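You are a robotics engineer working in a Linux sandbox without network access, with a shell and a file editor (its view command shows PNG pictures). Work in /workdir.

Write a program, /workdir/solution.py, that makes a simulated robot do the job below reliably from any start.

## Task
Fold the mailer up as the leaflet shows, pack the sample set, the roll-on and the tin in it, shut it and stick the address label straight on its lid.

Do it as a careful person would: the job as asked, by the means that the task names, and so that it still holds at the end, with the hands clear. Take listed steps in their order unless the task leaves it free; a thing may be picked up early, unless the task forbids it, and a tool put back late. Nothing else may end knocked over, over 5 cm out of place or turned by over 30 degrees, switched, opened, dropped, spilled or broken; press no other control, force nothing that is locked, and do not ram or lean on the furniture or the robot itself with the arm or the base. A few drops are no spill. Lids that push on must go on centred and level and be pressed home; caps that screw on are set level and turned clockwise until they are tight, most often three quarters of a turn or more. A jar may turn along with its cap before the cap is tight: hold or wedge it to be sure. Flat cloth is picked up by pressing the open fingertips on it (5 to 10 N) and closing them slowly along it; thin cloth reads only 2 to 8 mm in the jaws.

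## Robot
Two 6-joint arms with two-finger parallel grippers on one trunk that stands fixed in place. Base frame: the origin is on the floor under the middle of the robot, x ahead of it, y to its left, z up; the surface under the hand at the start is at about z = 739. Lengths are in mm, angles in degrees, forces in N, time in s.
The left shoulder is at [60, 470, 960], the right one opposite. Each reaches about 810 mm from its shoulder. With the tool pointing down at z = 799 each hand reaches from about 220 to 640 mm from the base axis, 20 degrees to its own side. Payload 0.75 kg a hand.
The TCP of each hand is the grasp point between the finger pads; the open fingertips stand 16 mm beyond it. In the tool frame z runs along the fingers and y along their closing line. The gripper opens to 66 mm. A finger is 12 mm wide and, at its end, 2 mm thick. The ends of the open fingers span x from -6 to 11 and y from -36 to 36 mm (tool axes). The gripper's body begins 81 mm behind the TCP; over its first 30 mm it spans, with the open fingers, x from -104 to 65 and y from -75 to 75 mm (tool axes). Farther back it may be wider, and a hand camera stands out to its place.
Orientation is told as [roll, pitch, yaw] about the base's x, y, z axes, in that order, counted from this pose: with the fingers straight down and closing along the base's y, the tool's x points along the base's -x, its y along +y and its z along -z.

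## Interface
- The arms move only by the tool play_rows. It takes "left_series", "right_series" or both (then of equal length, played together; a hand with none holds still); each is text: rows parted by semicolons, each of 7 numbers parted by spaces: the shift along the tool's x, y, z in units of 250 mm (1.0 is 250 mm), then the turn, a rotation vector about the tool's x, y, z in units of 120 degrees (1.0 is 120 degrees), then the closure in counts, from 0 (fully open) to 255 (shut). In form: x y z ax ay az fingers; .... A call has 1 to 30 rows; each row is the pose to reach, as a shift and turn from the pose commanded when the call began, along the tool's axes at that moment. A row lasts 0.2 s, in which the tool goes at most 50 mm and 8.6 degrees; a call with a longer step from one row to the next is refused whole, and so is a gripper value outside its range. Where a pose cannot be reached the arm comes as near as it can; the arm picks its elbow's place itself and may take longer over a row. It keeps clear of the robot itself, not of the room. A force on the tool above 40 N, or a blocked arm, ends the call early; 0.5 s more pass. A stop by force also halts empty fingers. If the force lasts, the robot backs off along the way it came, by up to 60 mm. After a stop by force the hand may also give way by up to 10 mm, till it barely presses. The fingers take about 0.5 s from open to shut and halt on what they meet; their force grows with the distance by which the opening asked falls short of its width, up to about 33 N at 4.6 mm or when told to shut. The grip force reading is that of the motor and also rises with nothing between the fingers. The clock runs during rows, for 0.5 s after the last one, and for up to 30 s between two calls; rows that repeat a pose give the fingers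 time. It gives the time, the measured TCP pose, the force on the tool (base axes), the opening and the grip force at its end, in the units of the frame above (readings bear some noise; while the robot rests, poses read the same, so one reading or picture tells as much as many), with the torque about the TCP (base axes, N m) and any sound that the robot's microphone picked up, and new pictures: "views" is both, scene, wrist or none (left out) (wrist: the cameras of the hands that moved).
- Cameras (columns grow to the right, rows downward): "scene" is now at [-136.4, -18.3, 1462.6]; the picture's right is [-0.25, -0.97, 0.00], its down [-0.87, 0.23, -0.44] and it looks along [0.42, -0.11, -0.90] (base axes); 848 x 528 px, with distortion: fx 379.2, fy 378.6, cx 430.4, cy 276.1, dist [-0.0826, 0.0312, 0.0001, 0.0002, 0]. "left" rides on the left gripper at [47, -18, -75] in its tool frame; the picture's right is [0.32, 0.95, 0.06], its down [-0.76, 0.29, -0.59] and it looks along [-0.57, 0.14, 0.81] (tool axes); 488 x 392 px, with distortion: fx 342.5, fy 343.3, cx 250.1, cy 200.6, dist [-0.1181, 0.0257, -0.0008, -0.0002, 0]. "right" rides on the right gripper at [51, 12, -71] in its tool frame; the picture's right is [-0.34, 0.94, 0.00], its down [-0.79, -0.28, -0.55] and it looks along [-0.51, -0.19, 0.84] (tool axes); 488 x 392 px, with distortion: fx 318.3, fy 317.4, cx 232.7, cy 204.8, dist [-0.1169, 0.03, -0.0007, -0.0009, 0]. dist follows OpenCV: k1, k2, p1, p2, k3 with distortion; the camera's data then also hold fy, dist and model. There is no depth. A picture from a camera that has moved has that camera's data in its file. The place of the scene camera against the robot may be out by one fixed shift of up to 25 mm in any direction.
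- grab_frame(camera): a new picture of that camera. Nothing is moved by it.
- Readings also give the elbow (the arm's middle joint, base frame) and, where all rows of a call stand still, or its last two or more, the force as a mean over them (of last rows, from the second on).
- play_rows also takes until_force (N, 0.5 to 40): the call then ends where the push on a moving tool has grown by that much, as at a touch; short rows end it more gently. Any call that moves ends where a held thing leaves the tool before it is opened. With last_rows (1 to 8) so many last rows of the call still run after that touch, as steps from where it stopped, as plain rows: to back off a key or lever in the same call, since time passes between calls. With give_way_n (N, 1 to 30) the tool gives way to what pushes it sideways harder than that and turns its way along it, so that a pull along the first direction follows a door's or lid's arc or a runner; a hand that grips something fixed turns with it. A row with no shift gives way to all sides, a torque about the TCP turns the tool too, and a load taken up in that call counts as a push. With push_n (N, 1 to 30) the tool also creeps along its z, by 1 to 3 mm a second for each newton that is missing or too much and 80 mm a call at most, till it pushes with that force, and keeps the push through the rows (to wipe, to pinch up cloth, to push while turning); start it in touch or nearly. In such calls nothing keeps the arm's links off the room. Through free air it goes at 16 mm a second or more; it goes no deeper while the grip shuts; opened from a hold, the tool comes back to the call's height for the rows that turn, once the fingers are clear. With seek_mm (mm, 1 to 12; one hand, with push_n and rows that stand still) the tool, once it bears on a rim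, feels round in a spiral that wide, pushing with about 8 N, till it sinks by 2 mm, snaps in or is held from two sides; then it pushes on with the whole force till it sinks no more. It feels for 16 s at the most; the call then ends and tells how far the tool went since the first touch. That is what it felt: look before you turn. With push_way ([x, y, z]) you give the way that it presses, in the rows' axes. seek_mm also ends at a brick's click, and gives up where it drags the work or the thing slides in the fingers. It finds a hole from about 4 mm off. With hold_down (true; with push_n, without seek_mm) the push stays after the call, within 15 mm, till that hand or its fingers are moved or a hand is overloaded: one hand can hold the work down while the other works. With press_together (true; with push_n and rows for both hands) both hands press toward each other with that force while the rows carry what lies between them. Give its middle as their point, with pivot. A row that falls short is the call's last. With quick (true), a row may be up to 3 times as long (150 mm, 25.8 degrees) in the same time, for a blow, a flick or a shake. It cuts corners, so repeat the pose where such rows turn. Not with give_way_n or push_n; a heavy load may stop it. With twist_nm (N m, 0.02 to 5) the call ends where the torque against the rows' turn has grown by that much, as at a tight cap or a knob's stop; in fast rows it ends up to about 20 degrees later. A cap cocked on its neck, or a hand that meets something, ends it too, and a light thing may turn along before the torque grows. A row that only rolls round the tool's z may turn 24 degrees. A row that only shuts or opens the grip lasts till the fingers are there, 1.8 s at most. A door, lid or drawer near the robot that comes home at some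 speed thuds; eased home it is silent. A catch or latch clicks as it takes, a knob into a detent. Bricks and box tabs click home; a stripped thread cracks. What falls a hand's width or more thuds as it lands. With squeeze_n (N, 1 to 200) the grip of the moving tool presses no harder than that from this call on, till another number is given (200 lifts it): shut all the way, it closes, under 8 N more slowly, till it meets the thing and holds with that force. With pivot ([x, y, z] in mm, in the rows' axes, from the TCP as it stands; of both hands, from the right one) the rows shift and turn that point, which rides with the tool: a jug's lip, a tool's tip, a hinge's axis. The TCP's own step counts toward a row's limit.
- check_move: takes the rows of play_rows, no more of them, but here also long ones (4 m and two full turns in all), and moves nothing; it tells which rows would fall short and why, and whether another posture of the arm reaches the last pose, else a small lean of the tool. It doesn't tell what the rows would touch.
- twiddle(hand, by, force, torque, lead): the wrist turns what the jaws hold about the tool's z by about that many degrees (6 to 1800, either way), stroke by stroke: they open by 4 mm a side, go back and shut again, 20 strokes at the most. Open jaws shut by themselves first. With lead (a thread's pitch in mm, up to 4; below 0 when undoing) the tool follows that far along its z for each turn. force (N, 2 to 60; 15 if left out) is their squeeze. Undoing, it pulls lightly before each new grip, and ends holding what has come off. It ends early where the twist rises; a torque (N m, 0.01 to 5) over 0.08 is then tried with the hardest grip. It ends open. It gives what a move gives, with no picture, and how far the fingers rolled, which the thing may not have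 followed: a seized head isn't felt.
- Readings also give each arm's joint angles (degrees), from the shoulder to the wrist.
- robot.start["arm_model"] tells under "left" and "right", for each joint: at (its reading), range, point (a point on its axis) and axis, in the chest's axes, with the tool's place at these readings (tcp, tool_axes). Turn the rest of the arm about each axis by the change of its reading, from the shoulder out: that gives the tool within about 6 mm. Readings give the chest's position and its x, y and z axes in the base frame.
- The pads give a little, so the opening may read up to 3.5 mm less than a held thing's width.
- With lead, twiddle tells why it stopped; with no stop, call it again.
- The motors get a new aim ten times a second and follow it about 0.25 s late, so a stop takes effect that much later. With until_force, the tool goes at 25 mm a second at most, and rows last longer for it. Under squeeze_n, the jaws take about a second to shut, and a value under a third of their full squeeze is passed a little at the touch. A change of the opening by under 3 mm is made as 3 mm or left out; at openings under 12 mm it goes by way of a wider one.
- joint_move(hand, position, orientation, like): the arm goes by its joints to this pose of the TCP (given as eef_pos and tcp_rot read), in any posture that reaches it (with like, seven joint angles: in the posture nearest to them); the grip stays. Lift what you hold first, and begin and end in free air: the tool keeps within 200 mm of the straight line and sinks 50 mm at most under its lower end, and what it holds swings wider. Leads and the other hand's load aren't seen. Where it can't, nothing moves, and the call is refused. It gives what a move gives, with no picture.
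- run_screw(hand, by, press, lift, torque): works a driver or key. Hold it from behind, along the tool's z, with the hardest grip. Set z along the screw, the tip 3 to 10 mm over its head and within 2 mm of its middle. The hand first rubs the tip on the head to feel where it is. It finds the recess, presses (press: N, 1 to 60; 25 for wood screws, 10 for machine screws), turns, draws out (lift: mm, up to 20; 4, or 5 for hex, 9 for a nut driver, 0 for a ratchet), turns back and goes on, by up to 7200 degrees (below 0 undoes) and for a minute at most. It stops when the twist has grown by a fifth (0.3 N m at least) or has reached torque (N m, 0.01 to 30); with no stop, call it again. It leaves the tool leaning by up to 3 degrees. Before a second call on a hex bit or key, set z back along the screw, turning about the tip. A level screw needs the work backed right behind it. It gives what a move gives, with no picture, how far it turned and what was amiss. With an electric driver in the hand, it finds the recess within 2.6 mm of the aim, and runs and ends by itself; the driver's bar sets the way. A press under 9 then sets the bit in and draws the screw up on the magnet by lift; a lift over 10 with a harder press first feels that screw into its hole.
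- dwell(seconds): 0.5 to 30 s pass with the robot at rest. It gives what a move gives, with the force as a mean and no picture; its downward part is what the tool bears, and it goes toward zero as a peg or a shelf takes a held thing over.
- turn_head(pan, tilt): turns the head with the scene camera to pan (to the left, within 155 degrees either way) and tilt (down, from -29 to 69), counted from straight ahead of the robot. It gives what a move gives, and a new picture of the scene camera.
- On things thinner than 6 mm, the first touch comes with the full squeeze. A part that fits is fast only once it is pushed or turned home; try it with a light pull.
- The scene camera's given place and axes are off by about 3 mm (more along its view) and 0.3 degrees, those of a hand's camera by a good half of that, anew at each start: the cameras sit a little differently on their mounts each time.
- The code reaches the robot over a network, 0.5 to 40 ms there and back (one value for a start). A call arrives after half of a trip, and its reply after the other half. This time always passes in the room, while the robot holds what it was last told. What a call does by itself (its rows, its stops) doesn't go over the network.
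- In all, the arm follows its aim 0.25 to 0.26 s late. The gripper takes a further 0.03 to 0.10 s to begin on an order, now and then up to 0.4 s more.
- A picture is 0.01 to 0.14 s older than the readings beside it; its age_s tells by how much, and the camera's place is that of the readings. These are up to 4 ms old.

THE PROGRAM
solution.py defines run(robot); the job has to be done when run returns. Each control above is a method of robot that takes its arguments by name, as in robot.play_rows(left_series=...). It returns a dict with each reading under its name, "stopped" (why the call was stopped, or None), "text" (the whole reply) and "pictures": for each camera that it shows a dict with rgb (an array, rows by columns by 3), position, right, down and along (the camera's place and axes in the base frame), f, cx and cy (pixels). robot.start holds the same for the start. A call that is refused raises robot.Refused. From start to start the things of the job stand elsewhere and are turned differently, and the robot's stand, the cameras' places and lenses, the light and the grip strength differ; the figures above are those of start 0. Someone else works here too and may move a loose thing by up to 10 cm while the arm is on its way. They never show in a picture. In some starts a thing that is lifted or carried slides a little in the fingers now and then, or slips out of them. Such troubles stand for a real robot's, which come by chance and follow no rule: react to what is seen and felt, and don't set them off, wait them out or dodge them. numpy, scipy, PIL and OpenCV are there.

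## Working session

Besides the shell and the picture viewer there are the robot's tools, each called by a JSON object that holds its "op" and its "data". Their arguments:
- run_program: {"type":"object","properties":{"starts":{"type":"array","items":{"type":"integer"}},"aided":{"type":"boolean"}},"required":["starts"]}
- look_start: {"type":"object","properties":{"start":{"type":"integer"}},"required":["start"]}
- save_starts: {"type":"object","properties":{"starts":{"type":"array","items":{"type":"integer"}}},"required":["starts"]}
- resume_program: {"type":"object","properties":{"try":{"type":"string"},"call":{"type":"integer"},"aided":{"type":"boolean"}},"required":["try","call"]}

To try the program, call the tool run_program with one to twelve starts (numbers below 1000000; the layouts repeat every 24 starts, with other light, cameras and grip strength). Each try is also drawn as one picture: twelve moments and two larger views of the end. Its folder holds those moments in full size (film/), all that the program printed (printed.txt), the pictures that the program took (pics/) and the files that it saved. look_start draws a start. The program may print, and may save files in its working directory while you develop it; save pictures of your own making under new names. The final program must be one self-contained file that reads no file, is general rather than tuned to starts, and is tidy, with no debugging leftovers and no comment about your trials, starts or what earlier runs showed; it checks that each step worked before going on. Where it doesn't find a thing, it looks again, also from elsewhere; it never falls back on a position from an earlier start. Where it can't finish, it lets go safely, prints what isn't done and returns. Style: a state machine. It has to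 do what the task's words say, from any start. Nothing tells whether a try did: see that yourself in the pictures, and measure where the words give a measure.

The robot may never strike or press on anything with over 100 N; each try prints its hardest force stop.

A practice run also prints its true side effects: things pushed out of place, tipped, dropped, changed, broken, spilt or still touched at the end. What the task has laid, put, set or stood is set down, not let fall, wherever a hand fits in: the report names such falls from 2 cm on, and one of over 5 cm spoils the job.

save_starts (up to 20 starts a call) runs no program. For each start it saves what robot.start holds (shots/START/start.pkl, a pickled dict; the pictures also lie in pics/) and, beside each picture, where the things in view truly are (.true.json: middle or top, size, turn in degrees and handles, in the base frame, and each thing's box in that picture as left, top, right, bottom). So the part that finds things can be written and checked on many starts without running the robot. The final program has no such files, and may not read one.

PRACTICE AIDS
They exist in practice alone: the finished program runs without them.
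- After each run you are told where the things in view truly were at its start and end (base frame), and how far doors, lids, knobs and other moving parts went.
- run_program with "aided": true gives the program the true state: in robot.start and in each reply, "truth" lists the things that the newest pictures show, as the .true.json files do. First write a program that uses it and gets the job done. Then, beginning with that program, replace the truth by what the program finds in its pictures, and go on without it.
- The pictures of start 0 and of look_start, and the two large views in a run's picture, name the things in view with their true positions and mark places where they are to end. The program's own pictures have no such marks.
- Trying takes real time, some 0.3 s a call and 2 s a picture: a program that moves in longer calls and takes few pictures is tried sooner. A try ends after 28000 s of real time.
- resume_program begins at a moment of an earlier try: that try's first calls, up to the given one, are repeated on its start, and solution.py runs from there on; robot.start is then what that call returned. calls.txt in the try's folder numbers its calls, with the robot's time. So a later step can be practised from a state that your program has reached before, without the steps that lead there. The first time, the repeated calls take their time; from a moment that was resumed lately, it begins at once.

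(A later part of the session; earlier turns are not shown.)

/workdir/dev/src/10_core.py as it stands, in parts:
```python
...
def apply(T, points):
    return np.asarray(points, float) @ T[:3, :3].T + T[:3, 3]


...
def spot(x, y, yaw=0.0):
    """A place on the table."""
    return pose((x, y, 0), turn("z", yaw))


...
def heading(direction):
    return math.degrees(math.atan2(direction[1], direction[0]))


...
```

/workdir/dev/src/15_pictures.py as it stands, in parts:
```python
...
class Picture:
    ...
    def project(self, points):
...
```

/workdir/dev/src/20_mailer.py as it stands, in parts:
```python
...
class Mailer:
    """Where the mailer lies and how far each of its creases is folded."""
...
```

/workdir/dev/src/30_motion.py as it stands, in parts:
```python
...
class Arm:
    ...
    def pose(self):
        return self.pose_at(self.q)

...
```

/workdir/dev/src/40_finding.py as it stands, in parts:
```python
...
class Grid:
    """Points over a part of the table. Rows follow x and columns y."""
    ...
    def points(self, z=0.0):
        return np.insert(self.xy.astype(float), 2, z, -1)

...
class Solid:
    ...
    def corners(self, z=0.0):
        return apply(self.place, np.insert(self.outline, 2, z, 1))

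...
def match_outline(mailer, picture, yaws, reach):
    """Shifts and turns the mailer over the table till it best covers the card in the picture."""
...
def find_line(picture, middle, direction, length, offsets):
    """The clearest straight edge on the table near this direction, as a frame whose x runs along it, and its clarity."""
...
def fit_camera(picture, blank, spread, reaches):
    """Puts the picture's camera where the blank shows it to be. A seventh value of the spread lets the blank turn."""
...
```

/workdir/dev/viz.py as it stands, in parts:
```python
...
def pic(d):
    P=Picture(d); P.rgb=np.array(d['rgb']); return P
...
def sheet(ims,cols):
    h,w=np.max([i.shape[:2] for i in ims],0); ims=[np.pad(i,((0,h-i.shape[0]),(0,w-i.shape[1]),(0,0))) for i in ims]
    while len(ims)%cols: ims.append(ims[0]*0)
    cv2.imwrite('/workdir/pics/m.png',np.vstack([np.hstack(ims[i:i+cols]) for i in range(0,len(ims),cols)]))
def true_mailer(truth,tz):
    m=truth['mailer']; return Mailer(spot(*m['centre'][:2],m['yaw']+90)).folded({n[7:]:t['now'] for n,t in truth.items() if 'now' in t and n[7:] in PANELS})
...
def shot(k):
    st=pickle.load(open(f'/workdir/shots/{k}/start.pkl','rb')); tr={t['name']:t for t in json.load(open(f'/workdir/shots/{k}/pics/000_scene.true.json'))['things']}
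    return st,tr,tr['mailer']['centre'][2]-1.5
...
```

```bash
cd /workdir/dev; cat sim.py; echo ------; cat l1.py; echo -----; cat viz.py; echo ----; cat ed.py build.py S.py; echo ----; cat t11.py; echo ----; cat t14.py; echo ---; cat t16.py; nproc; free -g
```

```text
# my own rough physics stand-in, for designing motions (development only)
from S import *
import mujoco, pickle, copy
from scipy.spatial import ConvexHull
ST=pickle.load(open('/workdir/shots/0/start.pkl','rb')); TZ=739.0
def boxv(x0,x1,y0,y1,z0,z1): return [(x,y,z) for x in (x0,x1) for y in (y0,y1) for z in (z0,z1)]
FING=[(x,y,16) for x in (-6,6) for y in (0,2)]+[(-14,0,-12),(13,0,-12)]+[(-29,y,-50) for y in (5,21)]+[(24,y,-48) for y in (5,25)]+[(x,y,-75) for x in (-20,15) for y in (6,25)]
def hand(s): return {'rail':boxv(-22,17,-75,75,-97,-73),'rail2':boxv(-36,0,-50,50,-97,-85),'motor':boxv(-40,10,-22,22,-135,-97),'d405':boxv(-117,-40,-23,23,-135,-95),'cam':boxv(38,68,-s*13-15,-s*13+15,-95,-70),'wrist':boxv(-30,30,-30,30,-220,-135)}
def S_(v): return ' '.join('%.6f'%x for x in np.ravel(v))
def quat(R): return S_(Rotation.from_matrix(R).as_quat()[[3,0,1,2]])
def short(n): return ''.join(w[0] for w in n.split()) if ' ' in n else n
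class Fake:
    class Refused(Exception): pass
    def __init__(s,place=(315,-80,0),folds={},spring=1.0,kc=2.4e-5,mu=.5,mut=.5,muf=0.8,items=(),feeder=(440,-350,0),neg=-1,err=0,seed=0,hard=.1,top=1.3):
        s.hard=hard; s.Y=17*spring
        s.kin={h:Kinematics(ST,h) for h in SIDES}; s.arm={h:Arm(ST,h) for h in SIDES}; s.spring=spring; s.G={}; meshes=[]; acts=[]; rng=np.random.default_rng(seed)
        def geom(name,v,col,extra=''):
            v=np.array(v,float); s.G[name]=(v,col); meshes.append(f'<mesh name="{name}" vertex="{S_(v/1000)}"/>')
            return f'<geom name="{name}" type="mesh" mesh="{name}" {extra}/>'
        w=f'<geom name="table" type="plane" size="2 2 .1" friction="{mut}" contype="1" conaffinity="0"/>'
        w+=geom('deck',boxv(-100,183,-400,400,20,94),(70,70,70),'contype="1" conaffinity="0"')+geom('leaflet',[(645+z*.4+d,y,z) for z in (0,250) for y in (-300,150) for d in (0,5)],(200,220,230),'contype="1" conaffinity="0"')
        w+=geom('feeder',apply(pose((*feeder[:2],0),turn('z',feeder[2])),boxv(-58,58,-55,55,0,73)),(50,50,50),'contype="1" conaffinity="0"')
        for h,k in s.kin.items():
            bit=2 if h=='left' else 4; ct=f'contype="{bit}" conaffinity="{15-bit}" mass="0.01" friction="{muf} .005" condim="4"'; b=''
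            e=rng.normal(0,err,3)*(1,1,.6)
            for j in range(6):
                kp=57.3/Arm.GIVE[j]
                b+=f'<body name="{h}{j}" gravcomp="1" pos="{S_((vec(0,0,-TZ)+e)/1000*(j==0))}"><inertial pos="{S_(k.points[j]/1000)}" mass=".05" diaginertia="1e-4 1e-4 1e-4"/><joint name="{h}{j}" pos="{S_(k.points[j]/1000)}" axis="{S_(k.axes[j])}" ref="{k.at[j]}" damping="{kp*.07}" armature="{kp*.001}" frictionloss="1" solimpfriction=".999 .9999 .001"/>'
                acts.append(f'<position name="{h}{j}" joint="{h}{j}" kp="{kp}"/>')
                if j==2:
                    d=unit(k.points[4]-k.points[2]); n=np.cross(d,k.axes[2]); b+=geom(h[0].upper()+'.fore',[p+a*22*k.axes[2]+c*22*n for p in (k.points[2],k.points[4]) for a in (1,-1) for c in (1,-1)],(90,90,90),ct)
            b+=f'<body name="{h}tool" gravcomp="1" pos="{S_(k.tool[:3,3]/1000)}" quat="{quat(k.tool[:3,:3])}">'
            for n,v in hand(SIDES[h]).items(): b+=geom(h[0].upper()+'.'+n,v,(130,100,80) if h=='left' else (80,120,90),ct)
            for f in (1,-1):
                b+=f'<body gravcomp="1"><joint name="{h}f{f}" type="slide" axis="0 {f} 0" damping="300" armature="1" range="0 .033" solreflimit=".003 1"/>'+geom(h[0].upper()+'.f'+'+-'[f<0],np.array(FING)*(1,f,1),(170,130,100) if h=='left' else (100,160,110),ct)+'</body>'
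                acts.append(f'<position name="{h}f{f}" joint="{h}f{f}" kp="14300" forcerange="-33 33"/>')
            w+=b+'</body>'*7
        def body(n):
            p=PANELS[n]; o=p.outline.copy()
            if 'inner' in n: o[:,1]=np.clip(o[:,1],-244.8,244.8)
            if p.parent:
                d=(o-p.hinge[:2])@p.outward[:2]; o+=np.outer(np.maximum(0,1.5-d),p.outward[:2])
            for c,pc in PANELS.items():
                if pc.parent==n: d=(o-pc.hinge[:2])@pc.outward[:2]; o-=np.outer(np.maximum(0,d+(1.5 if 'wall top' in n else 0)),pc.outward[:2])
            a=cv2.contourArea(p.outline.astype(np.float32)); t=np.cross(p.outward,(0,0,1)); L=np.ptp(p.outline@t[:2])*(top if 'wall top' in n else 1)
            j=f'<joint name="{n}" pos="{S_(p.hinge/1000)}" axis="{S_(t)}" stiffness="{kc*L*57.3}" damping="{kc*L*57.3*.04}" armature="2e-5" range="{neg} 178" solreflimit=".01 1"/>' if p.parent else '<freejoint name="floor"/>'
            return f'<body name="{n}">'+j+geom(short(n),[(x,y,z) for x,y in o for z in (0,3)],(170,150,240),f'contype="8" conaffinity="15" mass="{a*4.5e-7}" friction="{mu}"')+''.join(body(c) for c,pc in PANELS.items() if pc.parent==n)+'</body>'
        w+=body('floor')
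        for n,(x,y,a),(l,b,hh) in items:
            v=boxv(-l/2,l/2,-b/2,b/2,0,hh) if l!=b else [(l/2*cos(t),l/2*sin(t),z) for t in range(0,360,15) for z in (0,hh)]
            w+=f'<body name="{n}" pos="{x/1000} {y/1000} .0031" euler="0 0 {a}"><freejoint/>'+geom(n,v,(90,200,200),'contype="8" conaffinity="15" mass=".04" friction=".5"')+'</body>'
        eq=''.join(f'<joint joint1="{h}f1" joint2="{h}f-1" solref=".004 1"/>' for h in SIDES)+''.join(f'<joint name="{h}{n}" joint1="{h} {n}" polycoef="1.5708 0 0 0 0" active="false" solref=".004 1" solimp=".99 .999 .001"/>' for h in SIDES for n in ('outer wall','wall top','inner wall'))
        s.m=m=mujoco.MjModel.from_xml_string(f'<mujoco><option timestep=".001" integrator="implicitfast" cone="elliptic" impratio="10" noslip_iterations="2"/><default><geom solref=".003 1" solimp=".98 .995 .001"/></default><asset>{"".join(meshes)}</asset><worldbody>{w}</worldbody><equality>{eq}</equality><actuator>{"".join(acts)}</actuator></mujoco>')
        s.d=d=mujoco.MjData(m); s.N=[n for n in PANELS if n!='floor']; s.ja=np.array([m.joint(n).qposadr[0] for n in s.N])
        d.joint('floor').qpos=[place[0]/1000,place[1]/1000,0,cos(place[2]/2),0,0,sin(place[2]/2)]
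        s.rest=np.array([folds.get(n,0.) for n in s.N],float); d.qpos[s.ja]=np.radians(s.rest)
        s.qa={h:np.array([m.joint(f'{h}{j}').qposadr[0] for j in range(6)]) for h in SIDES}; s.qc={}; s.op={h:66. for h in SIDES}; s.cmd={}
        for h in SIDES: s.qc[h]=vec(40,5,95,0,80,40); d.qpos[s.qa[h]]=np.radians(s.qc[h]); d.joint(h+'f1').qpos=d.joint(h+'f-1').qpos=.033; s.cmd[h]=s.kin[h].forward(s.qc[h])[0]
        s.touch={}; s.film=[]; s.sound=''; s.qlog={h:[] for h in SIDES}; s.run({},.5); s.start={**{k:ST[k] for k in ('arm_model','chest position','chest axes')},**s.reply()}
    def run(s,goal,T):
        m,d=s.m,s.d; n=max(1,round(T/.02)); q0=dict(s.qc); lead={}
        for h in SIDES:
            lead[h],fr=s.arm[h].lead(goal.get(h,s.qc[h]),np.zeros(3)); m.dof_frictionloss[s.qa[h]]=fr/Arm.GIVE*.9; s.qlog[h].append(s.qc[h])
        for i in range(n):
            for k,h in enumerate(SIDES):
                if h in goal: s.qc[h]=q0[h]+(goal[h]-q0[h])*(i+1)/n
                d.ctrl[k*8:k*8+6]=np.radians(s.qc[h]-lead[h]); d.ctrl[k*8+6:k*8+8]=s.op[h]/2000 if s.op[h]>0 else -.003
            A=np.degrees(d.qpos[s.ja]); e=A-s.rest; sg=np.sign(e); back=np.maximum(s.rest*sg,0)
            s.rest+=sg*np.maximum(0,abs(e)-s.spring*(15+.6*back))*.2; e=A-s.rest
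            s.rest+=sg*np.maximum(0,abs(e)-s.spring*(17+.47*back))*.02/4; e=A-s.rest
            m.qpos_spring[s.ja]=np.radians(A-np.clip(e,-s.Y,s.Y)*(1-s.hard)-e*s.hard)
            M=Mailer(np.eye(4),dict(zip(s.N,A)))
            for h,sg in SIDES.items():
                if M.folds[h+' inner wall']>60 and not d.eq_active[m.equality(h+'wall top').id] and np.linalg.norm(apply(M.frame(h+' inner wall'),(0,sg*246,1.5))-(0,sg*91.5,2.5))<2.5:
                    for n_ in ('outer wall','wall top','inner wall'): d.eq_active[m.equality(h+n_).id]=1
                    s.sound='click'
            mujoco.mj_step(m,d,20); f=np.zeros(6); now={}
            for ci in range(d.ncon):
                c=d.contact[ci]; a,b=sorted((m.geom(c.geom1).name,m.geom(c.geom2).name))
                if '.' in a or {a,b}&{'deck','leaflet','feeder'}: mujoco.mj_contactForce(m,d,ci,f); now[a+':'+b]=now.get(a+':'+b,0)+f[0]
            for k,v in now.items(): s.touch[k]=max(s.touch.get(k,0),v)
            if i%10==9: s.film.append((d.time,d.qpos.copy()))
    def force(s,h):
        F=np.zeros(3); f=np.zeros(6)
        for ci in range(s.d.ncon):
            c=s.d.contact[ci]
            for g,sg in ((c.geom1,-1),(c.geom2,1)):
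                if s.m.geom(g).name.startswith(h[0].upper()+'.'): mujoco.mj_contactForce(s.m,s.d,ci,f); F+=sg*f[:3]@c.frame.reshape(3,3)
        return F
    def mailer(s):
        q=s.d.joint('floor').qpos; return Mailer(pose(q[:3]*1000,Rotation.from_quat(q[[4,5,6,3]]).as_matrix()),{'floor':0,**dict(zip(s.N,np.degrees(s.d.qpos[s.ja])))})
    def reply(s,stopped=None):
        r={'time_s':round(s.d.time,1),'stopped':stopped,'text':s.sound}; s.sound=''
        for h in SIDES:
            q=np.degrees(s.d.qpos[s.qa[h]]); T=s.kin[h].forward(q)[0]
            r.update({h+'_eef_pos':T[:3,3],h+'_tcp_rot':Rotation.from_matrix(T[:3,:3]@TOOL_DOWN).as_euler('xyz',degrees=True),h+'_joint angles':np.insert(q,2,0),h+'_force':s.force(h),h+'_opening':float(s.d.joint(h+'f1').qpos[0]+s.d.joint(h+'f-1').qpos[0])*1000})
        return r
    def play_rows(s,squeeze_n=None,**kw):
        rows={h:np.array([r.split() for r in kw[h+'_series'].split(';')],float) for h in SIDES if h+'_series' in kw}; c0=dict(s.cmd)
        for h in rows:
            if squeeze_n: k=8*(h=='right')+6; s.m.actuator_forcerange[k:k+2,0]=-min(33,squeeze_n)
        for i in range(len(next(iter(rows.values())))):
            g={}; T=.2
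            for h,r in rows.items():
                c=c0[h]@pose(r[i,:3]*250,from_rotvec(r[i,3:6]*120)); dd,da=gap(c,s.cmd[h]); assert dd<50.1 and da<8.61,(dd,da); s.cmd[h]=c
                g[h]=s.kin[h].solve(c,s.qc[h])[0]; op=66*(1-r[i,6]/255); T=max(T,abs(g[h]-s.qc[h]).max()/90,abs(op-s.op[h])/110*(dd<.1)); s.op[h]=op
            s.run(g,T)
            if any(np.linalg.norm(s.force(h))>48 for h in rows):
                for h in rows: s.qc[h]=np.degrees(s.d.qpos[s.qa[h]]); s.cmd[h]=s.kin[h].forward(s.qc[h])[0]
                return s.reply('force')
        s.run({},.5); return s.reply()
    def joint_move(s,hand,position,orientation,like):
        c=pose(position,Rotation.from_euler('xyz',orientation,degrees=True).as_matrix()@TOOL_DOWN); q=s.kin[hand].solve(c,np.delete(like,2))[0]; s.cmd[hand]=c
        s.run({hand:q},max(.4,abs(q-s.qc[hand]).max()/60)); s.run({},.5); return s.reply()
    def dwell(s,seconds): s.run({},seconds); return s.reply()
    def turn_head(s,**k): return s.reply()
    def draw(s,qpos,az=180,el=35,size=(400,300),scale=.7,centre=None):
        d=mujoco.MjData(s.m); d.qpos[:]=qpos; mujoco.mj_kinematics(s.m,d); W,H=size
        c=d.body('floor').xpos*1000+(0,0,70) if centre is None else d.body('floor').xpos*1000+centre; f=-vec(cos(az)*cos(el),sin(az)*cos(el),sin(el)); r=vec(-sin(az),cos(az),0); V=np.array([r,np.cross(f,r),f])
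        im=np.full((H,W,3),235,np.uint8); zb=np.full((H,W),1e9); ids=np.zeros((H,W),np.int32); yy,xx=np.mgrid[:H,:W]
        for gi,(n,(v,col)) in enumerate(s.G.items()):
            if n in('deck','leaflet') and el<60 and abs(f[0])>.5 and (f[0]>0)==(n=='deck'): continue
            b=d.body(s.m.geom(n).bodyid[0]); p=((v@b.xmat.reshape(3,3).T+b.xpos*1000)-c)@V.T*scale+(W/2,H/2,0); hull=ConvexHull(p)
            for t,e in zip(hull.simplices,hull.equations):
                if e[2]>-.02: continue
                x0,y0=np.maximum(np.floor(p[t,:2].min(0)).astype(int),0); x1,y1=np.minimum(np.ceil(p[t,:2].max(0)).astype(int)+1,(W,H))
                if x1<=x0 or y1<=y0: continue
                M=np.zeros((y1-y0,x1-x0),np.uint8); cv2.fillConvexPoly(M,((p[t,:2]-(x0,y0))*16).astype(np.int32),1,shift=4); sl=np.s_[y0:y1,x0:x1]
                z=np.clip(-(e[0]*xx[sl]+e[1]*yy[sl]+e[3])/e[2],p[t,2].min(),p[t,2].max()); k=(M>0)&(z<zb[sl]); zb[sl][k]=z[k]; im[sl][k]=np.array(col)*(.65+.35*abs(e[:3]@unit((.4,.6,.7)))); ids[sl][k]=gi+1
        im[(ids!=np.roll(ids,1,0))|(ids!=np.roll(ids,1,1))]//=2
        return im
    def sheet(s,times,views=((180,35),),cols=4,**kw):
        ims=[]
        for t in times:
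            tt,q=min(s.film,key=lambda f:abs(f[0]-t))
            for az,el in views: im=s.draw(q,az,el,**kw); cv2.putText(im,'%.1f'%tt,(3,14),0,.5,(0,0,0)); im[0]=im[:,0]=0; ims.append(im)
        while len(ims)%cols: ims.append(ims[0]*0)
        cv2.imwrite('/workdir/pics/m.png',np.vstack([np.hstack(ims[i:i+cols]) for i in range(0,len(ims),cols)]))
def show(M):
    P=M.place; return '(%.0f %.0f %.0f y%.1f t%.0f) '%(*P[:3,3],heading(P[:3,0]),np.degrees(np.arccos(min(1,P[2,2]))))+' '.join('%s:%.0f'%(short(n),a) for n,a in M.folds.items() if abs(a)>1.5)
------
# usage: l1.py "kwargs" "code" [sheet args]
from harness import *
def F(**k):
    return {n:k[short(n)] for n in PANELS if short(n) in k}
W=dict(fw=95,bw=95); E=dict(W,fw=90.5,bw=90.5,lfe=82,lbe=82,rfe=82,rbe=82)
L=dict(E,lfe=90,lbe=90,low=90,lwt=90,liw=90); B=dict(L,rfe=90,rbe=90,row=90,rwt=90,riw=90)
kw=dict(place=(400,20,0)); kw.update(eval('dict(%s)'%sys.argv[1])); split=kw.pop('split',0); quiet=kw.pop('quiet',0)
f,rig,H=local(**kw); rig.split=split; rig.quiet=quiet; O=H.eyes.observe
def setf(**k):
    for n,a in F(**k).items(): i=f.N.index(n); f.rest[i]=a; f.d.qpos[f.ja[i]]=np.radians(a)
    O()
try: exec(sys.argv[2])
except Trouble as e: print('\nTROUBLE',e)
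print('\nEND %.0fs'%f.d.time,show(f.mailer()),end=''); qrange(f); print()
if quiet: print(' '.join('%s=%.0f'%kv for kv in f.touch.items()))
if len(sys.argv)>3: T=lambda a,b,n=8:np.linspace(a,b,n); eval('f.sheet(%s)'%sys.argv[3])
-----
from S import *
import pickle,json,glob
COL={1:(0,255,0),2:(0,255,255),3:(255,128,0),4:(255,0,255),5:(0,0,255),6:(0,0,255),7:(0,255,255),8:(0,255,0)}
def pic(d):
    P=Picture(d); P.rgb=np.array(d['rgb']); return P
def draw(P,shapes,box=None,sc=3,txt=''):
    if box is None: box=(0,0,*P.rgb.shape[1::-1])
    x0,y0,x1,y1=box; im=cv2.resize(np.pad(P.rgb,((200,200),(200,200),(0,0)))[y0+200:y1+200,x0+200:x1+200,::-1],None,fx=sc,fy=sc,interpolation=cv2.INTER_CUBIC)
    for s in shapes:
        g=Sighting(s,P)
        for p,c in zip(g.px,g.cues): cv2.circle(im,tuple((((p-(x0,y0)+.5)*sc-.5)*8).round().astype(int).tolist()),8,COL[c],-1,cv2.LINE_AA,3)
    cv2.putText(im,txt,(3,14),0,.5,(0,255,255)); return im
def around(P,pt,w,h):
    c=P.project(np.array(pt,float)).round().astype(int); return (c[0]-w//2,c[1]-h//2,c[0]+w//2,c[1]+h//2)
def sheet(ims,cols):
    h,w=np.max([i.shape[:2] for i in ims],0); ims=[np.pad(i,((0,h-i.shape[0]),(0,w-i.shape[1]),(0,0))) for i in ims]
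    while len(ims)%cols: ims.append(ims[0]*0)
    cv2.imwrite('/workdir/pics/m.png',np.vstack([np.hstack(ims[i:i+cols]) for i in range(0,len(ims),cols)]))
def true_mailer(truth,tz):
    m=truth['mailer']; return Mailer(spot(*m['centre'][:2],m['yaw']+90)).folded({n[7:]:t['now'] for n,t in truth.items() if 'now' in t and n[7:] in PANELS})
def kload(run,n,cam='scene'):
    d=pickle.load(open(glob.glob('/workdir/runs/%03d_*/k_%03d_%s.pkl'%(run,n,cam))[0],'rb')); return pic(d['pic']),d
def shot(k):
    st=pickle.load(open(f'/workdir/shots/{k}/start.pkl','rb')); tr={t['name']:t for t in json.load(open(f'/workdir/shots/{k}/pics/000_scene.true.json'))['things']}
    return st,tr,tr['mailer']['centre'][2]-1.5
SHOTS=list(range(12))+list(range(24,36))
----
# helper: replace a def (function or method) in a source file by name, or append to the last class
import re,textwrap
def put(path,src):
    path='/workdir/dev/src/'+path; s=open(path).read()
    for m in re.finditer(r'(?ms)^( *)def (\w+)\(.*?(?=^\1def |\Z)',src):
        ind,name,new=m.group(1),m.group(2),m.group(0).rstrip()+'\n'
        o=re.search(r'(?m)^%sdef %s\(.*\n(?:(?:%s .*)?\n)*'%(ind,name,ind),s)
        if o: old=o.group(0); s=s[:o.start()]+new+old[len(old.rstrip())+1:]+s[o.end():]
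        else: s=s.rstrip()+('\n\n' if ind else '\n\n\n')+new
    open(path,'w').write(s)
def drop(path,*names):
    path='/workdir/dev/src/'+path; s=open(path).read()
    for n in names:
        s,k=re.subn(r'(?m)^( *)def %s\(.*\n(?:(?:\1 .*)?\n)*'%n,'',s); assert k==1,n
    open(path,'w').write(s)
def sub(path,*pairs):
    path='/workdir/dev/src/'+path; s=open(path).read()
    for a,b in zip(pairs[::2],pairs[1::2]): assert a in s,a; s=s.replace(a,b)
    open(path,'w').write(s)
import glob,sys
def text(): return '\n\n'.join(open(f).read().rstrip('\n')+'\n' for f in sorted(glob.glob('/workdir/dev/src/[0-9]*.py')))
def load(env,d='/workdir/dev/src'):
    for f in sorted(glob.glob(d+'/[0-9]*.py')): exec(compile(open(f).read(),f,'exec'),env)
if __name__=='__main__': open('/workdir/solution.py','w').write(text())
import build
build.load(globals())
np.set_printoptions(suppress=True,precision=1,linewidth=200)
----
from viz import *
import time
ims=[]
for k in SHOTS:
    st,tr,tz=shot(k); P=pic(st['pictures']['scene']); G=P.T.copy(); P.T=pose((0,0,-739))@G; t=time.time()
    M=match_outline(Mailer(spot(320,0)),P,range(-60,61,4),320); C=P.T.copy()
    f=fit_edges(lambda x:M.moved(C@inverse(nudged(C,x))@M.place@spot(0,0,x[6])),[20,20,20,.25,.25,.25,4],[P],(8,6,4,3,2,2))
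    B=M.place@spot(0,0,f.values[6]); TM=true_mailer(tr,tz); dyaw=heading(B[:3,0])-heading(TM.place[:3,0])
    P.T=pose(TM.place[:3,3]-B[:3,3])@nudged(C,f.values)
    o='%2d %.2f %s %.1f'%(k,f.support,P.T[:3,3]+(0,0,tz)-G[:3,3],dyaw)
    for n,s in {**GOODS,'address label':LABEL}.items():
        g=Grid((190,-300),(640,420),2.5) if n in GOODS else Grid((250,-650),(700,-150),2.5)
        F=sorted([fit_solid(c,P) for c in solid_candidates(s,P,g,1-g.cover(TM.corners()))],key=lambda f:-f.support); S_=F[0].shape
        other=[f.support for f in F if np.linalg.norm(f.shape.place[:2,3]-S_.place[:2,3])>5]+[0]
        e=S_.place[:2,3]-tr[n]['centre'][:2]; ey=0 if s.round else wrap(heading(S_.place[:3,0])-tr[n]['yaw']-(90 if n not in GOODS else 0),180)
        o+=' | %.2f/%.2f %3.0f %3.0f %2.0f %2.0f'%(F[0].support,other[0],*e,ey,S_.size[0]-max(tr[n]['size']))
    print(o,'%.0fs'%(time.time()-t))
----
from viz import *
import sys
out=pickle.load(open('cal1.pkl','rb'))
for k,(B,SC,R) in out.items():
  st,tr,tz=shot(k); TM=true_mailer(tr,tz)
  for h in SIDES:
    arm=Arm(st,h); K=arm.joints; mount=inverse(arm.reading)@pic(st['pictures'][h]).T
    S_=[r for r in R if r['h']==h and r['sup']>.3]
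    for r in S_:
        r['q']=K.solve(r['G']@inverse(mount),r['q'])[0]; cov=np.linalg.inv(r['info']+np.eye(6)*1e-4)*2+np.diag([.3,.3,.3,.1,.1,.1])**2; r['W']=np.linalg.cholesky(np.linalg.inv(cov)).T
        ld,fr=arm.lead(r['q'],np.zeros(3)); r['ld']=ld; r['st']=np.clip((K.solve(r['command'],r['q'])[0]-r['q']-ld)/fr*2,-1,1)
        now,P_,A=K.forward(r['q']); g=np.cross(A,apply(now,[-15,0,-110])-P_)[:,2]/1000; r['gs']=np.tanh(g/vec(1,.01,.01,.01,.01,.003))
    o='%d %-5s'%(k,h)
    for mode in ((0,0,0),(1,0,0),(0,1,0),(0,0,1),(1,1,1)):
        def tool(x,r): return nudged(pose((350,0,0)),x[6:12])@pose((-350,0,-739))@K.forward(r['q']+x[:6]+mode[0]*x[18:24]*r['st']+mode[1]*x[24:30]*r['gs']+mode[2]*x[30:36]*r['ld'])[0]
        def res(x,r): D=inverse(r['C'])@tool(x,r)@nudged(mount,x[12:18]); return np.r_[D[:3,3],np.degrees(cv2.Rodrigues(D[:3,:3])[0].ravel())]
        sp=np.r_[[2]*6,15,15,15,.15,.15,.3,1.5,1.5,2,.2,.2,.2,[.3]*12,[.3]*6]
        x=np.zeros(36)
        for it in range(3):
            r0=np.array([res(x,r) for r in S_]); J=np.array([[(res(x+.01*e,r)-a)/.01 for e in np.eye(36)] for r,a in zip(S_,r0)]).transpose(0,2,1)
            def solve(idx):
                w=np.ones(len(idx))
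                for _ in range(4):
                    A=np.vstack([S_[i]['W']@J[i]*a for i,a in zip(idx,w)]+[np.diag(1/sp)]); b=np.concatenate([-S_[i]['W']@r0[i]*a for i,a in zip(idx,w)]+[-x/sp]); d=np.linalg.lstsq(A,b,rcond=None)[0]
                    w=np.array([1/np.sqrt(1+np.sum((S_[i]['W']@(r0[i]+J[i]@d))**2)/20) for i in idx])
                return d
            if it==2:
                tipc=apply(inverse(mount),(0,0,16)); E=[r0[i]+J[i]@solve([j for j in range(len(S_)) if j!=i]) for i in range(len(S_))]
                e=np.array([np.linalg.norm(a[:3]+np.cross(np.radians(a[3:]),tipc)) for a in E]); chi=np.median([np.sum((r['W']@a)**2) for r,a in zip(S_,E)])
            x=x+solve(range(len(S_)))
        o+=' | %.1f %.1f c%.0f'%(np.median(e),np.percentile(e,85),chi)
        if mode==(0,0,0): x0=x
    np.set_printoptions(precision=2); print(o,'\n   off',x0[:6],'base',x0[6:9]-(B[:3,3]-TM.place[:3,3])+(0,0,tz-739),'mnt',x0[12:15],'\n   st',x[18:24],'gs',x[24:30],'ld',x[30:])
---
from viz import *
for k in (0,7,9):
    st,tr,tz=shot(k); B,SC,R=pickle.load(open('cal1.pkl','rb'))[k]; TM=true_mailer(tr,tz); W=TM.place@inverse(B)
    fs=sorted(glob.glob(f'../runs/052_start{k}/k_*.pkl')); D=[pickle.load(open(f,'rb')) for f in fs]; P=pic(D[0]['pic']); P.T=W@SC
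    for a in (((450,0),0,400,(150,500)),((0,-40),-90,300,(560,720))):
        T,c=find_line(P,*a); print(k,T[:2,3],round(heading(T[:3,0]),1),'%.2f'%c)
    arm=Arm(st,'left'); print('misfit',calibrate(arm,[(r['q'],W@r['C'],r['info']) for r in R if r['h']=='left' and r['sup']>.4]))
    i=max(i for i,d in enumerate(D[:-1]) if d['cam']=='scene'); ims=globals().get('ims',[])
    for d in D[i+1:-1]:
        Q=pic(d['pic']); Q.T=arm.pose_at(d['arms']['left']['q'])@arm.camera; tcp=arm.pose_at(d['arms']['left']['q'])[:2,3]
        n=min(GOODS,key=lambda n:np.linalg.norm(tcp-tr[n]['centre'][:2])); g=Grid(tcp-30,tcp+30,2); s=GOODS[n]
        F=max([fit_solid(c,Q) for c in solid_candidates(s,Q,g,np.ones(g.xy.shape[:2]),2)],key=lambda f:f.support); S_=F.shape
        print('  ',n,'%.2f'%F.support,S_.place[:2,3]-tr[n]['centre'][:2],round(wrap(heading(S_.place[:3,0])-tr[n]['yaw'],180),1),S_.size-tr[n]['size'][:2]); ims.append(draw(Q,[S_],None,.9))
sheet(ims,4)
2
               total        used        free      shared  buff/cache   available
Mem:               3           0           3           0           0           3
Swap:              0           0           0
```

View /workdir/start0/pics/000_scene.png

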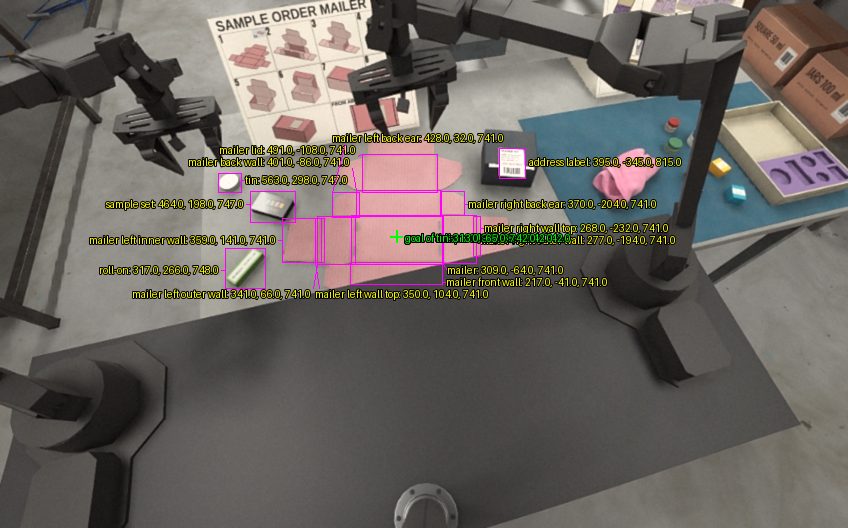

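```bash
cd /workdir/dev; cat > t17.py <<'EOF'
from viz import *
ims=[]; out={}
for k in range(12):
    st,tr,tz=shot(k); P=pic(st['pictures']['scene']); P.T=pose((0,0,-739))@P.T; TM=true_mailer(tr,tz)
    M=match_outline(Mailer(spot(320,0)),P,range(-60,61,4),320); f=fit_camera(P,M,[20,20,20,.25,.25,.25,4],(8,6,4,3,2,2)); P.T=pose(TM.place[:3,3]-M.place[:3,3])@P.T
    g=Grid((170,-600),(760,420),2.2); px=np.float32(P.project(g.points())); im=cv2.remap(P.rgb[...,::-1].copy(),px[...,0],px[...,1],1)
    E,c=find_line(P,(450,0),0,400,(150,500)); L,c2=find_line(P,(0,-40),-90,300,(560,720)); out[k]=(E,L)
    cell=lambda p:((np.array(p)[:,:2]-g.low)/g.step)[:,::-1].astype(np.int32)
    for T in (E,L): cv2.polylines(im,[cell(apply(T,[(-250,0,0),(250,0,0)]))],0,(255,0,0))
    for c_ in Mailer(spot(305,-65)).corners(): cv2.polylines(im,[cell(c_)],1,(0,160,0))
    cv2.polylines(im,[cell([(60+600*cos(a),470+600*sin(a)) for a in range(-90,0,3)])],0,(0,0,255))
    im=im[::-1,::-1].copy(); cv2.putText(im,str(k),(3,14),0,.5,(0,255,255)); ims.append(im)
    print(k,E[:2,3],round(heading(E[:3,0]),1),'%.2f'%c,L[:2,3],round(heading(L[:3,0])+90,1),'%.2f'%c2,'label',np.round(tr['address label']['centre'][:2]),round(tr['address label']['yaw']+90))
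pickle.dump(out,open('lines.pkl','wb')); sheet(ims,3)
EOF
python3 t17.py
```

```text
0 [454.8 364. ] -0.8 0.29 [632.  -37.2] 0.2 0.27 label [ 395. -345.] -19
1 [454.7 362. ] -0.8 0.27 [644. -40.] 0.0 0.14 label [ 429. -353.] 26
2 [478.9 244.3] -6.7 0.19 [ 682.5 -126.8] -7.2 0.30 label [ 487. -443.] -37
3 [454.2 238. ] -1.0 0.29 [643.  -76.5] -3.2 0.30 label [ 394. -421.] -23
4 [466.5 315.6] -3.0 0.23 [668.8   0.9] 3.5 0.27 label [ 467. -390.] 27
5 [434.7 349.7] 2.5 0.30 [623.1  -7.3] 3.0 0.23 label [ 414. -347.] -5
6 [471.1 321.3] -3.7 0.27 [669.7 -95.6] -4.8 0.30 label [ 470. -358.] -38
7 [466.  215.4] -4.2 0.24 [ 654.4 -126.1] -7.5 0.29 label [ 470. -496.] 25
8 [493.2 339.3] -7.3 0.24 [633.8 -56.6] -1.5 0.26 label [ 416. -389.] 9
9 [464.4 299.7] -2.8 0.30 [644.4 -85.1] -4.0 0.23 label [ 542. -378.] 11
10 [447.1 328. ] 0.5 0.24 [646. -40.] 0.0 0.30 label [ 574. -323.] -3
11 [460.  207.8] -2.8 0.22 [ 657.9 -156. ] -10.0 0.25 label [ 570. -426.] -4
```

View /workdir/pics/m.png

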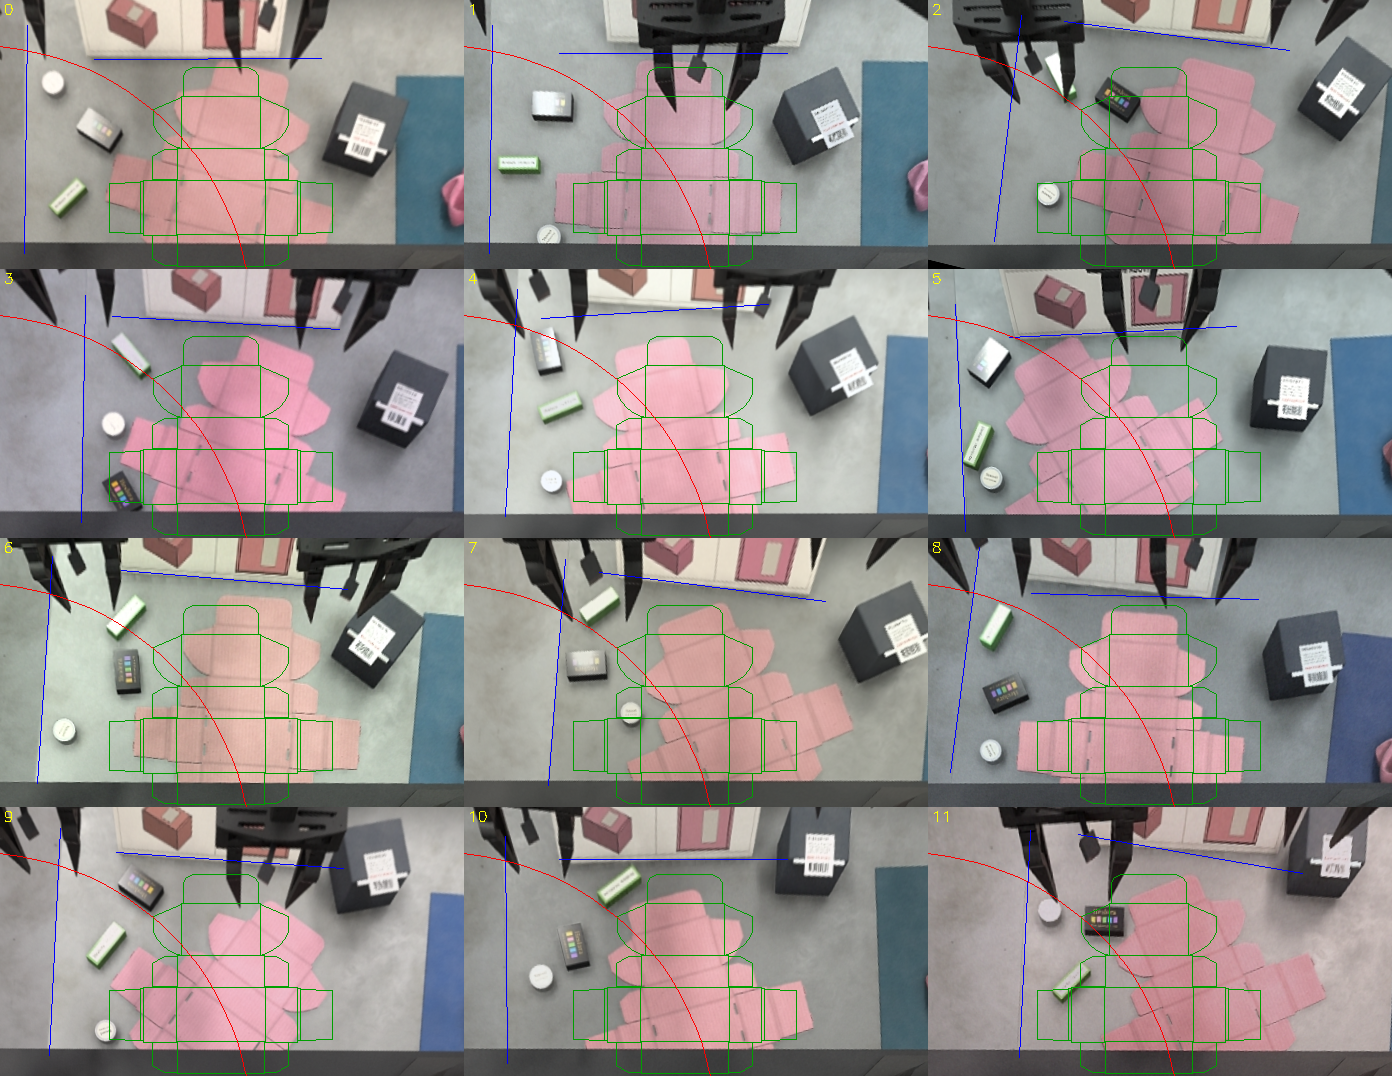

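```bash
cd /workdir/runs; for r in 038 039 040 041 042 043 ; do echo "=== $r"; cat ${r}_*/exp.py | cut -c1-330 | grep -v '^$' | head -24; grep -h click ${r}_*/out.txt | cut -c1-200; done
```

```text
=== 038
rig=resume(robot,'037_start0',211); H=Handwork(rig,TrueEyes(rig)); O=H.eyes.observe
S=looker(rig,H,['right outer wall','right wall top','right inner wall','front wall','back wall'])
a=rig.arms['right']; l=rig.arms['left']
w=H.tip((-28,-94,50),attitude(180)@turn('y',-12))
rig.move('right',w,w.opened(30),w.opened(30).raised(5),squeeze_n=200); S(); rig.wait(2); O(); S()
w=H.tip((-28,-94,50),attitude(180)@turn('y',-12))
rig.move('right',w.opened(30),w,w); S(); rig.move('right',w.pushing((0,0,-8))); O()
H.drag('right',pose((400,-50,0))); O(); S()
S=looker(rig,H,['left back ear','left front ear','front wall','back wall'],('left',))
H.fold_ear('left','back'); O(); S()
H.twist_ear('left'); O(); S()
=== 039
rig=resume(robot,'038_start0',237); H=Handwork(rig,TrueEyes(rig)); O=H.eyes.observe
S=looker(rig,H,['left outer wall','left wall top','left inner wall'],('left',))
a=rig.arms['right']; l=rig.arms['left']
a.command=pose((4,5,15))@a.command
rig.move('right',Way(a.pose).raised(-4).pushing((0,0,-8)))
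w=l.aim
try: rig.move('left',w.shifted((30,0,0)),until_force=.5)
except Trouble as e: print(e)
print(l.reading[:3,3]); rig.wait(1); print(l.reading[:3,3])
rig.move('left',w.raised(20),w)
H.raise_side('left'); O(); S()
H.roll_side('left'); S()
rig.move('left',Way(l.pose).pushing((0,0,-8)),squeeze_n=12); S()
for i in range(2): rig.move('left',Way(l.pose).pushing((0,0,-22)),speed=40); S()
rig.move('left',Way(l.pose,30),squeeze_n=200); S()
H.leave('left',l.aim.raised(60)); O()
=== 040
rig=resume(robot,'039_start0',252); H=Handwork(rig,TrueEyes(rig)); O=H.eyes.observe
S=looker(rig,H,['left outer wall','left wall top','left inner wall'],('left',))
a=rig.arms['right']; l=rig.arms['left']
Z=lambda:print(' tip',iv(apply(inverse(H.mailer.place)@l.pose,(0,0,16))),end='')
f=lambda z,o:H.side_finger('left',-1,100,z,0,o)
Z()
rig.move('left',f(60,22),f(40,30),f(24,32),speed=50); S(); Z()
rig.move('left',f(24,20),f(24,9),f(24,9).opened(0),f(24,9).opened(0),squeeze_n=18); S(); Z()
for F in (12,20,28): rig.move('left',Way(l.pose).pushing((0,0,-F)),speed=40); S(); Z()
rig.move('left',Way(l.pose),Way(l.pose,30),squeeze_n=200); S()
H.leave('left',l.aim.raised(90)); O()
rig.move('right',Way(a.pose),Way(a.pose,30),squeeze_n=200)
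H.leave('right',a.aim.raised(90)); O()
=== 041
rig=resume(robot,'039_start0',252); H=Handwork(rig,TrueEyes(rig)); O=H.eyes.observe
S=looker(rig,H,['left outer wall','left wall top','left inner wall'],('left',))
a=rig.arms['right']; l=rig.arms['left']
Z=lambda:print(' tip',iv(apply(inverse(H.mailer.place)@l.pose,(0,0,16))),end='')
f=lambda u,z,o:H.tip((u,99.8,z),attitude(180)@turn('y',-12),o,-1)
Z()
rig.move('left',f(-33,58,22),f(-15,40,30),f(-9,12,42),speed=50); S(); Z()
rig.move('left',f(-9,12,30),f(-9,13,20),f(-9,15,9),f(-9,16,9).opened(0),speed=15); S(); Z()
rig.move('left',f(-9,18,9).opened(0),speed=15); S(); Z()
rig.move('left',f(-9,14,13),f(-9,35,13),speed=40); S(); Z()
rig.move('left',f(-9,35,9).opened(0),squeeze_n=16); S(); Z()
for F in (12,20,28): rig.move('left',Way(l.pose).pushing((0,0,-F)),speed=40); S(); Z()
rig.wait(6); S()
rig.move('left',Way(l.pose),Way(l.pose,30),squeeze_n=200); S()
H.leave('left',l.aim.raised(90)); O()
rig.move('right',Way(a.pose),Way(a.pose,30),squeeze_n=200)
H.leave('right',a.aim.raised(90)); O()
262 428s <module>:12 (401 -36 7 y0.0 t4) bw:87 lwt:81 llw:-5 {'heard': 'click, click'} [L lag 0,0,0 F 5,-6,0 o9] -> 90 81 99 tip -9,96,35
=== 042
rig=resume(robot,'041_start0',274); H=Handwork(rig,TrueEyes(rig)); O=H.eyes.observe
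S=looker(rig,H,['right outer wall','right wall top','right inner wall'],('right',))
a=rig.arms['right']; l=rig.arms['left']
Z=lambda:print(' tip',iv(apply(inverse(H.mailer.place)@a.pose,(0,0,16))),end='')
rig.move('right',Way(a.pose),squeeze_n=14); S(); Z()
for F in (20,28,28): rig.move('right',Way(a.pose).pushing((0,0,-F)),speed=40); S(); Z()
rig.move('right',Way(a.pose),Way(a.pose,24),squeeze_n=200); S()
rig.move('right',a.aim.raised(60)); O()
w=H.tip((-22,-93,75),attitude(180))
rig.move('right',w.raised(20),w); S(); Z()
for F in (5,10,15): rig.move('right',Way(a.pose).pushing((0,0,-F)),speed=40); S(); Z()
rig.wait(6); S()
H.leave('right',w.raised(40)); O()
for i in range(3): rig.wait(20); O()
=== 043
rig=resume(robot,'041_start0',274); H=Handwork(rig,TrueEyes(rig)); O=H.eyes.observe
S=looker(rig,H,['right outer wall','right wall top','right inner wall'],('right',))
a=rig.arms['right']; l=rig.arms['left']
Z=lambda a:print(' tip',iv(apply(inverse(H.mailer.place)@a.pose,(0,0,16))),end='')
H.hold_down('left',(-18,55),attitude(180),15); O()
f=lambda u,z,o,r=0:H.tip((u,-99.8,z),attitude(180)@turn('y',r),o,1)
rig.move('right',f(-20,60,16),f(-20,40,26),f(-20,12,36),speed=50); S(); Z(a)
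rig.move('right',f(-20,13,20),f(-20,15,10),speed=15); S(); Z(a)
rig.move('right',f(0,18,10,15),f(22,22,10,30),speed=50); S(); Z(a)
for z in (16,12,8,4): rig.move('right',f(22,z,10,30),speed=40); S(); Z(a)
for F in (5,10,15): rig.move('right',Way(a.pose,10).pushing((0,0,-F)),speed=40); S(); Z(a)
rig.wait(6); S(); O()
H.leave('right',f(22,15,10,30),f(-10,30,10,10).opened(24),f(-20,60,10).opened(24),f(-20,110,10).opened(24)); O()
H.let_up('left'); O()
for i in range(3): rig.wait(20); O()
```

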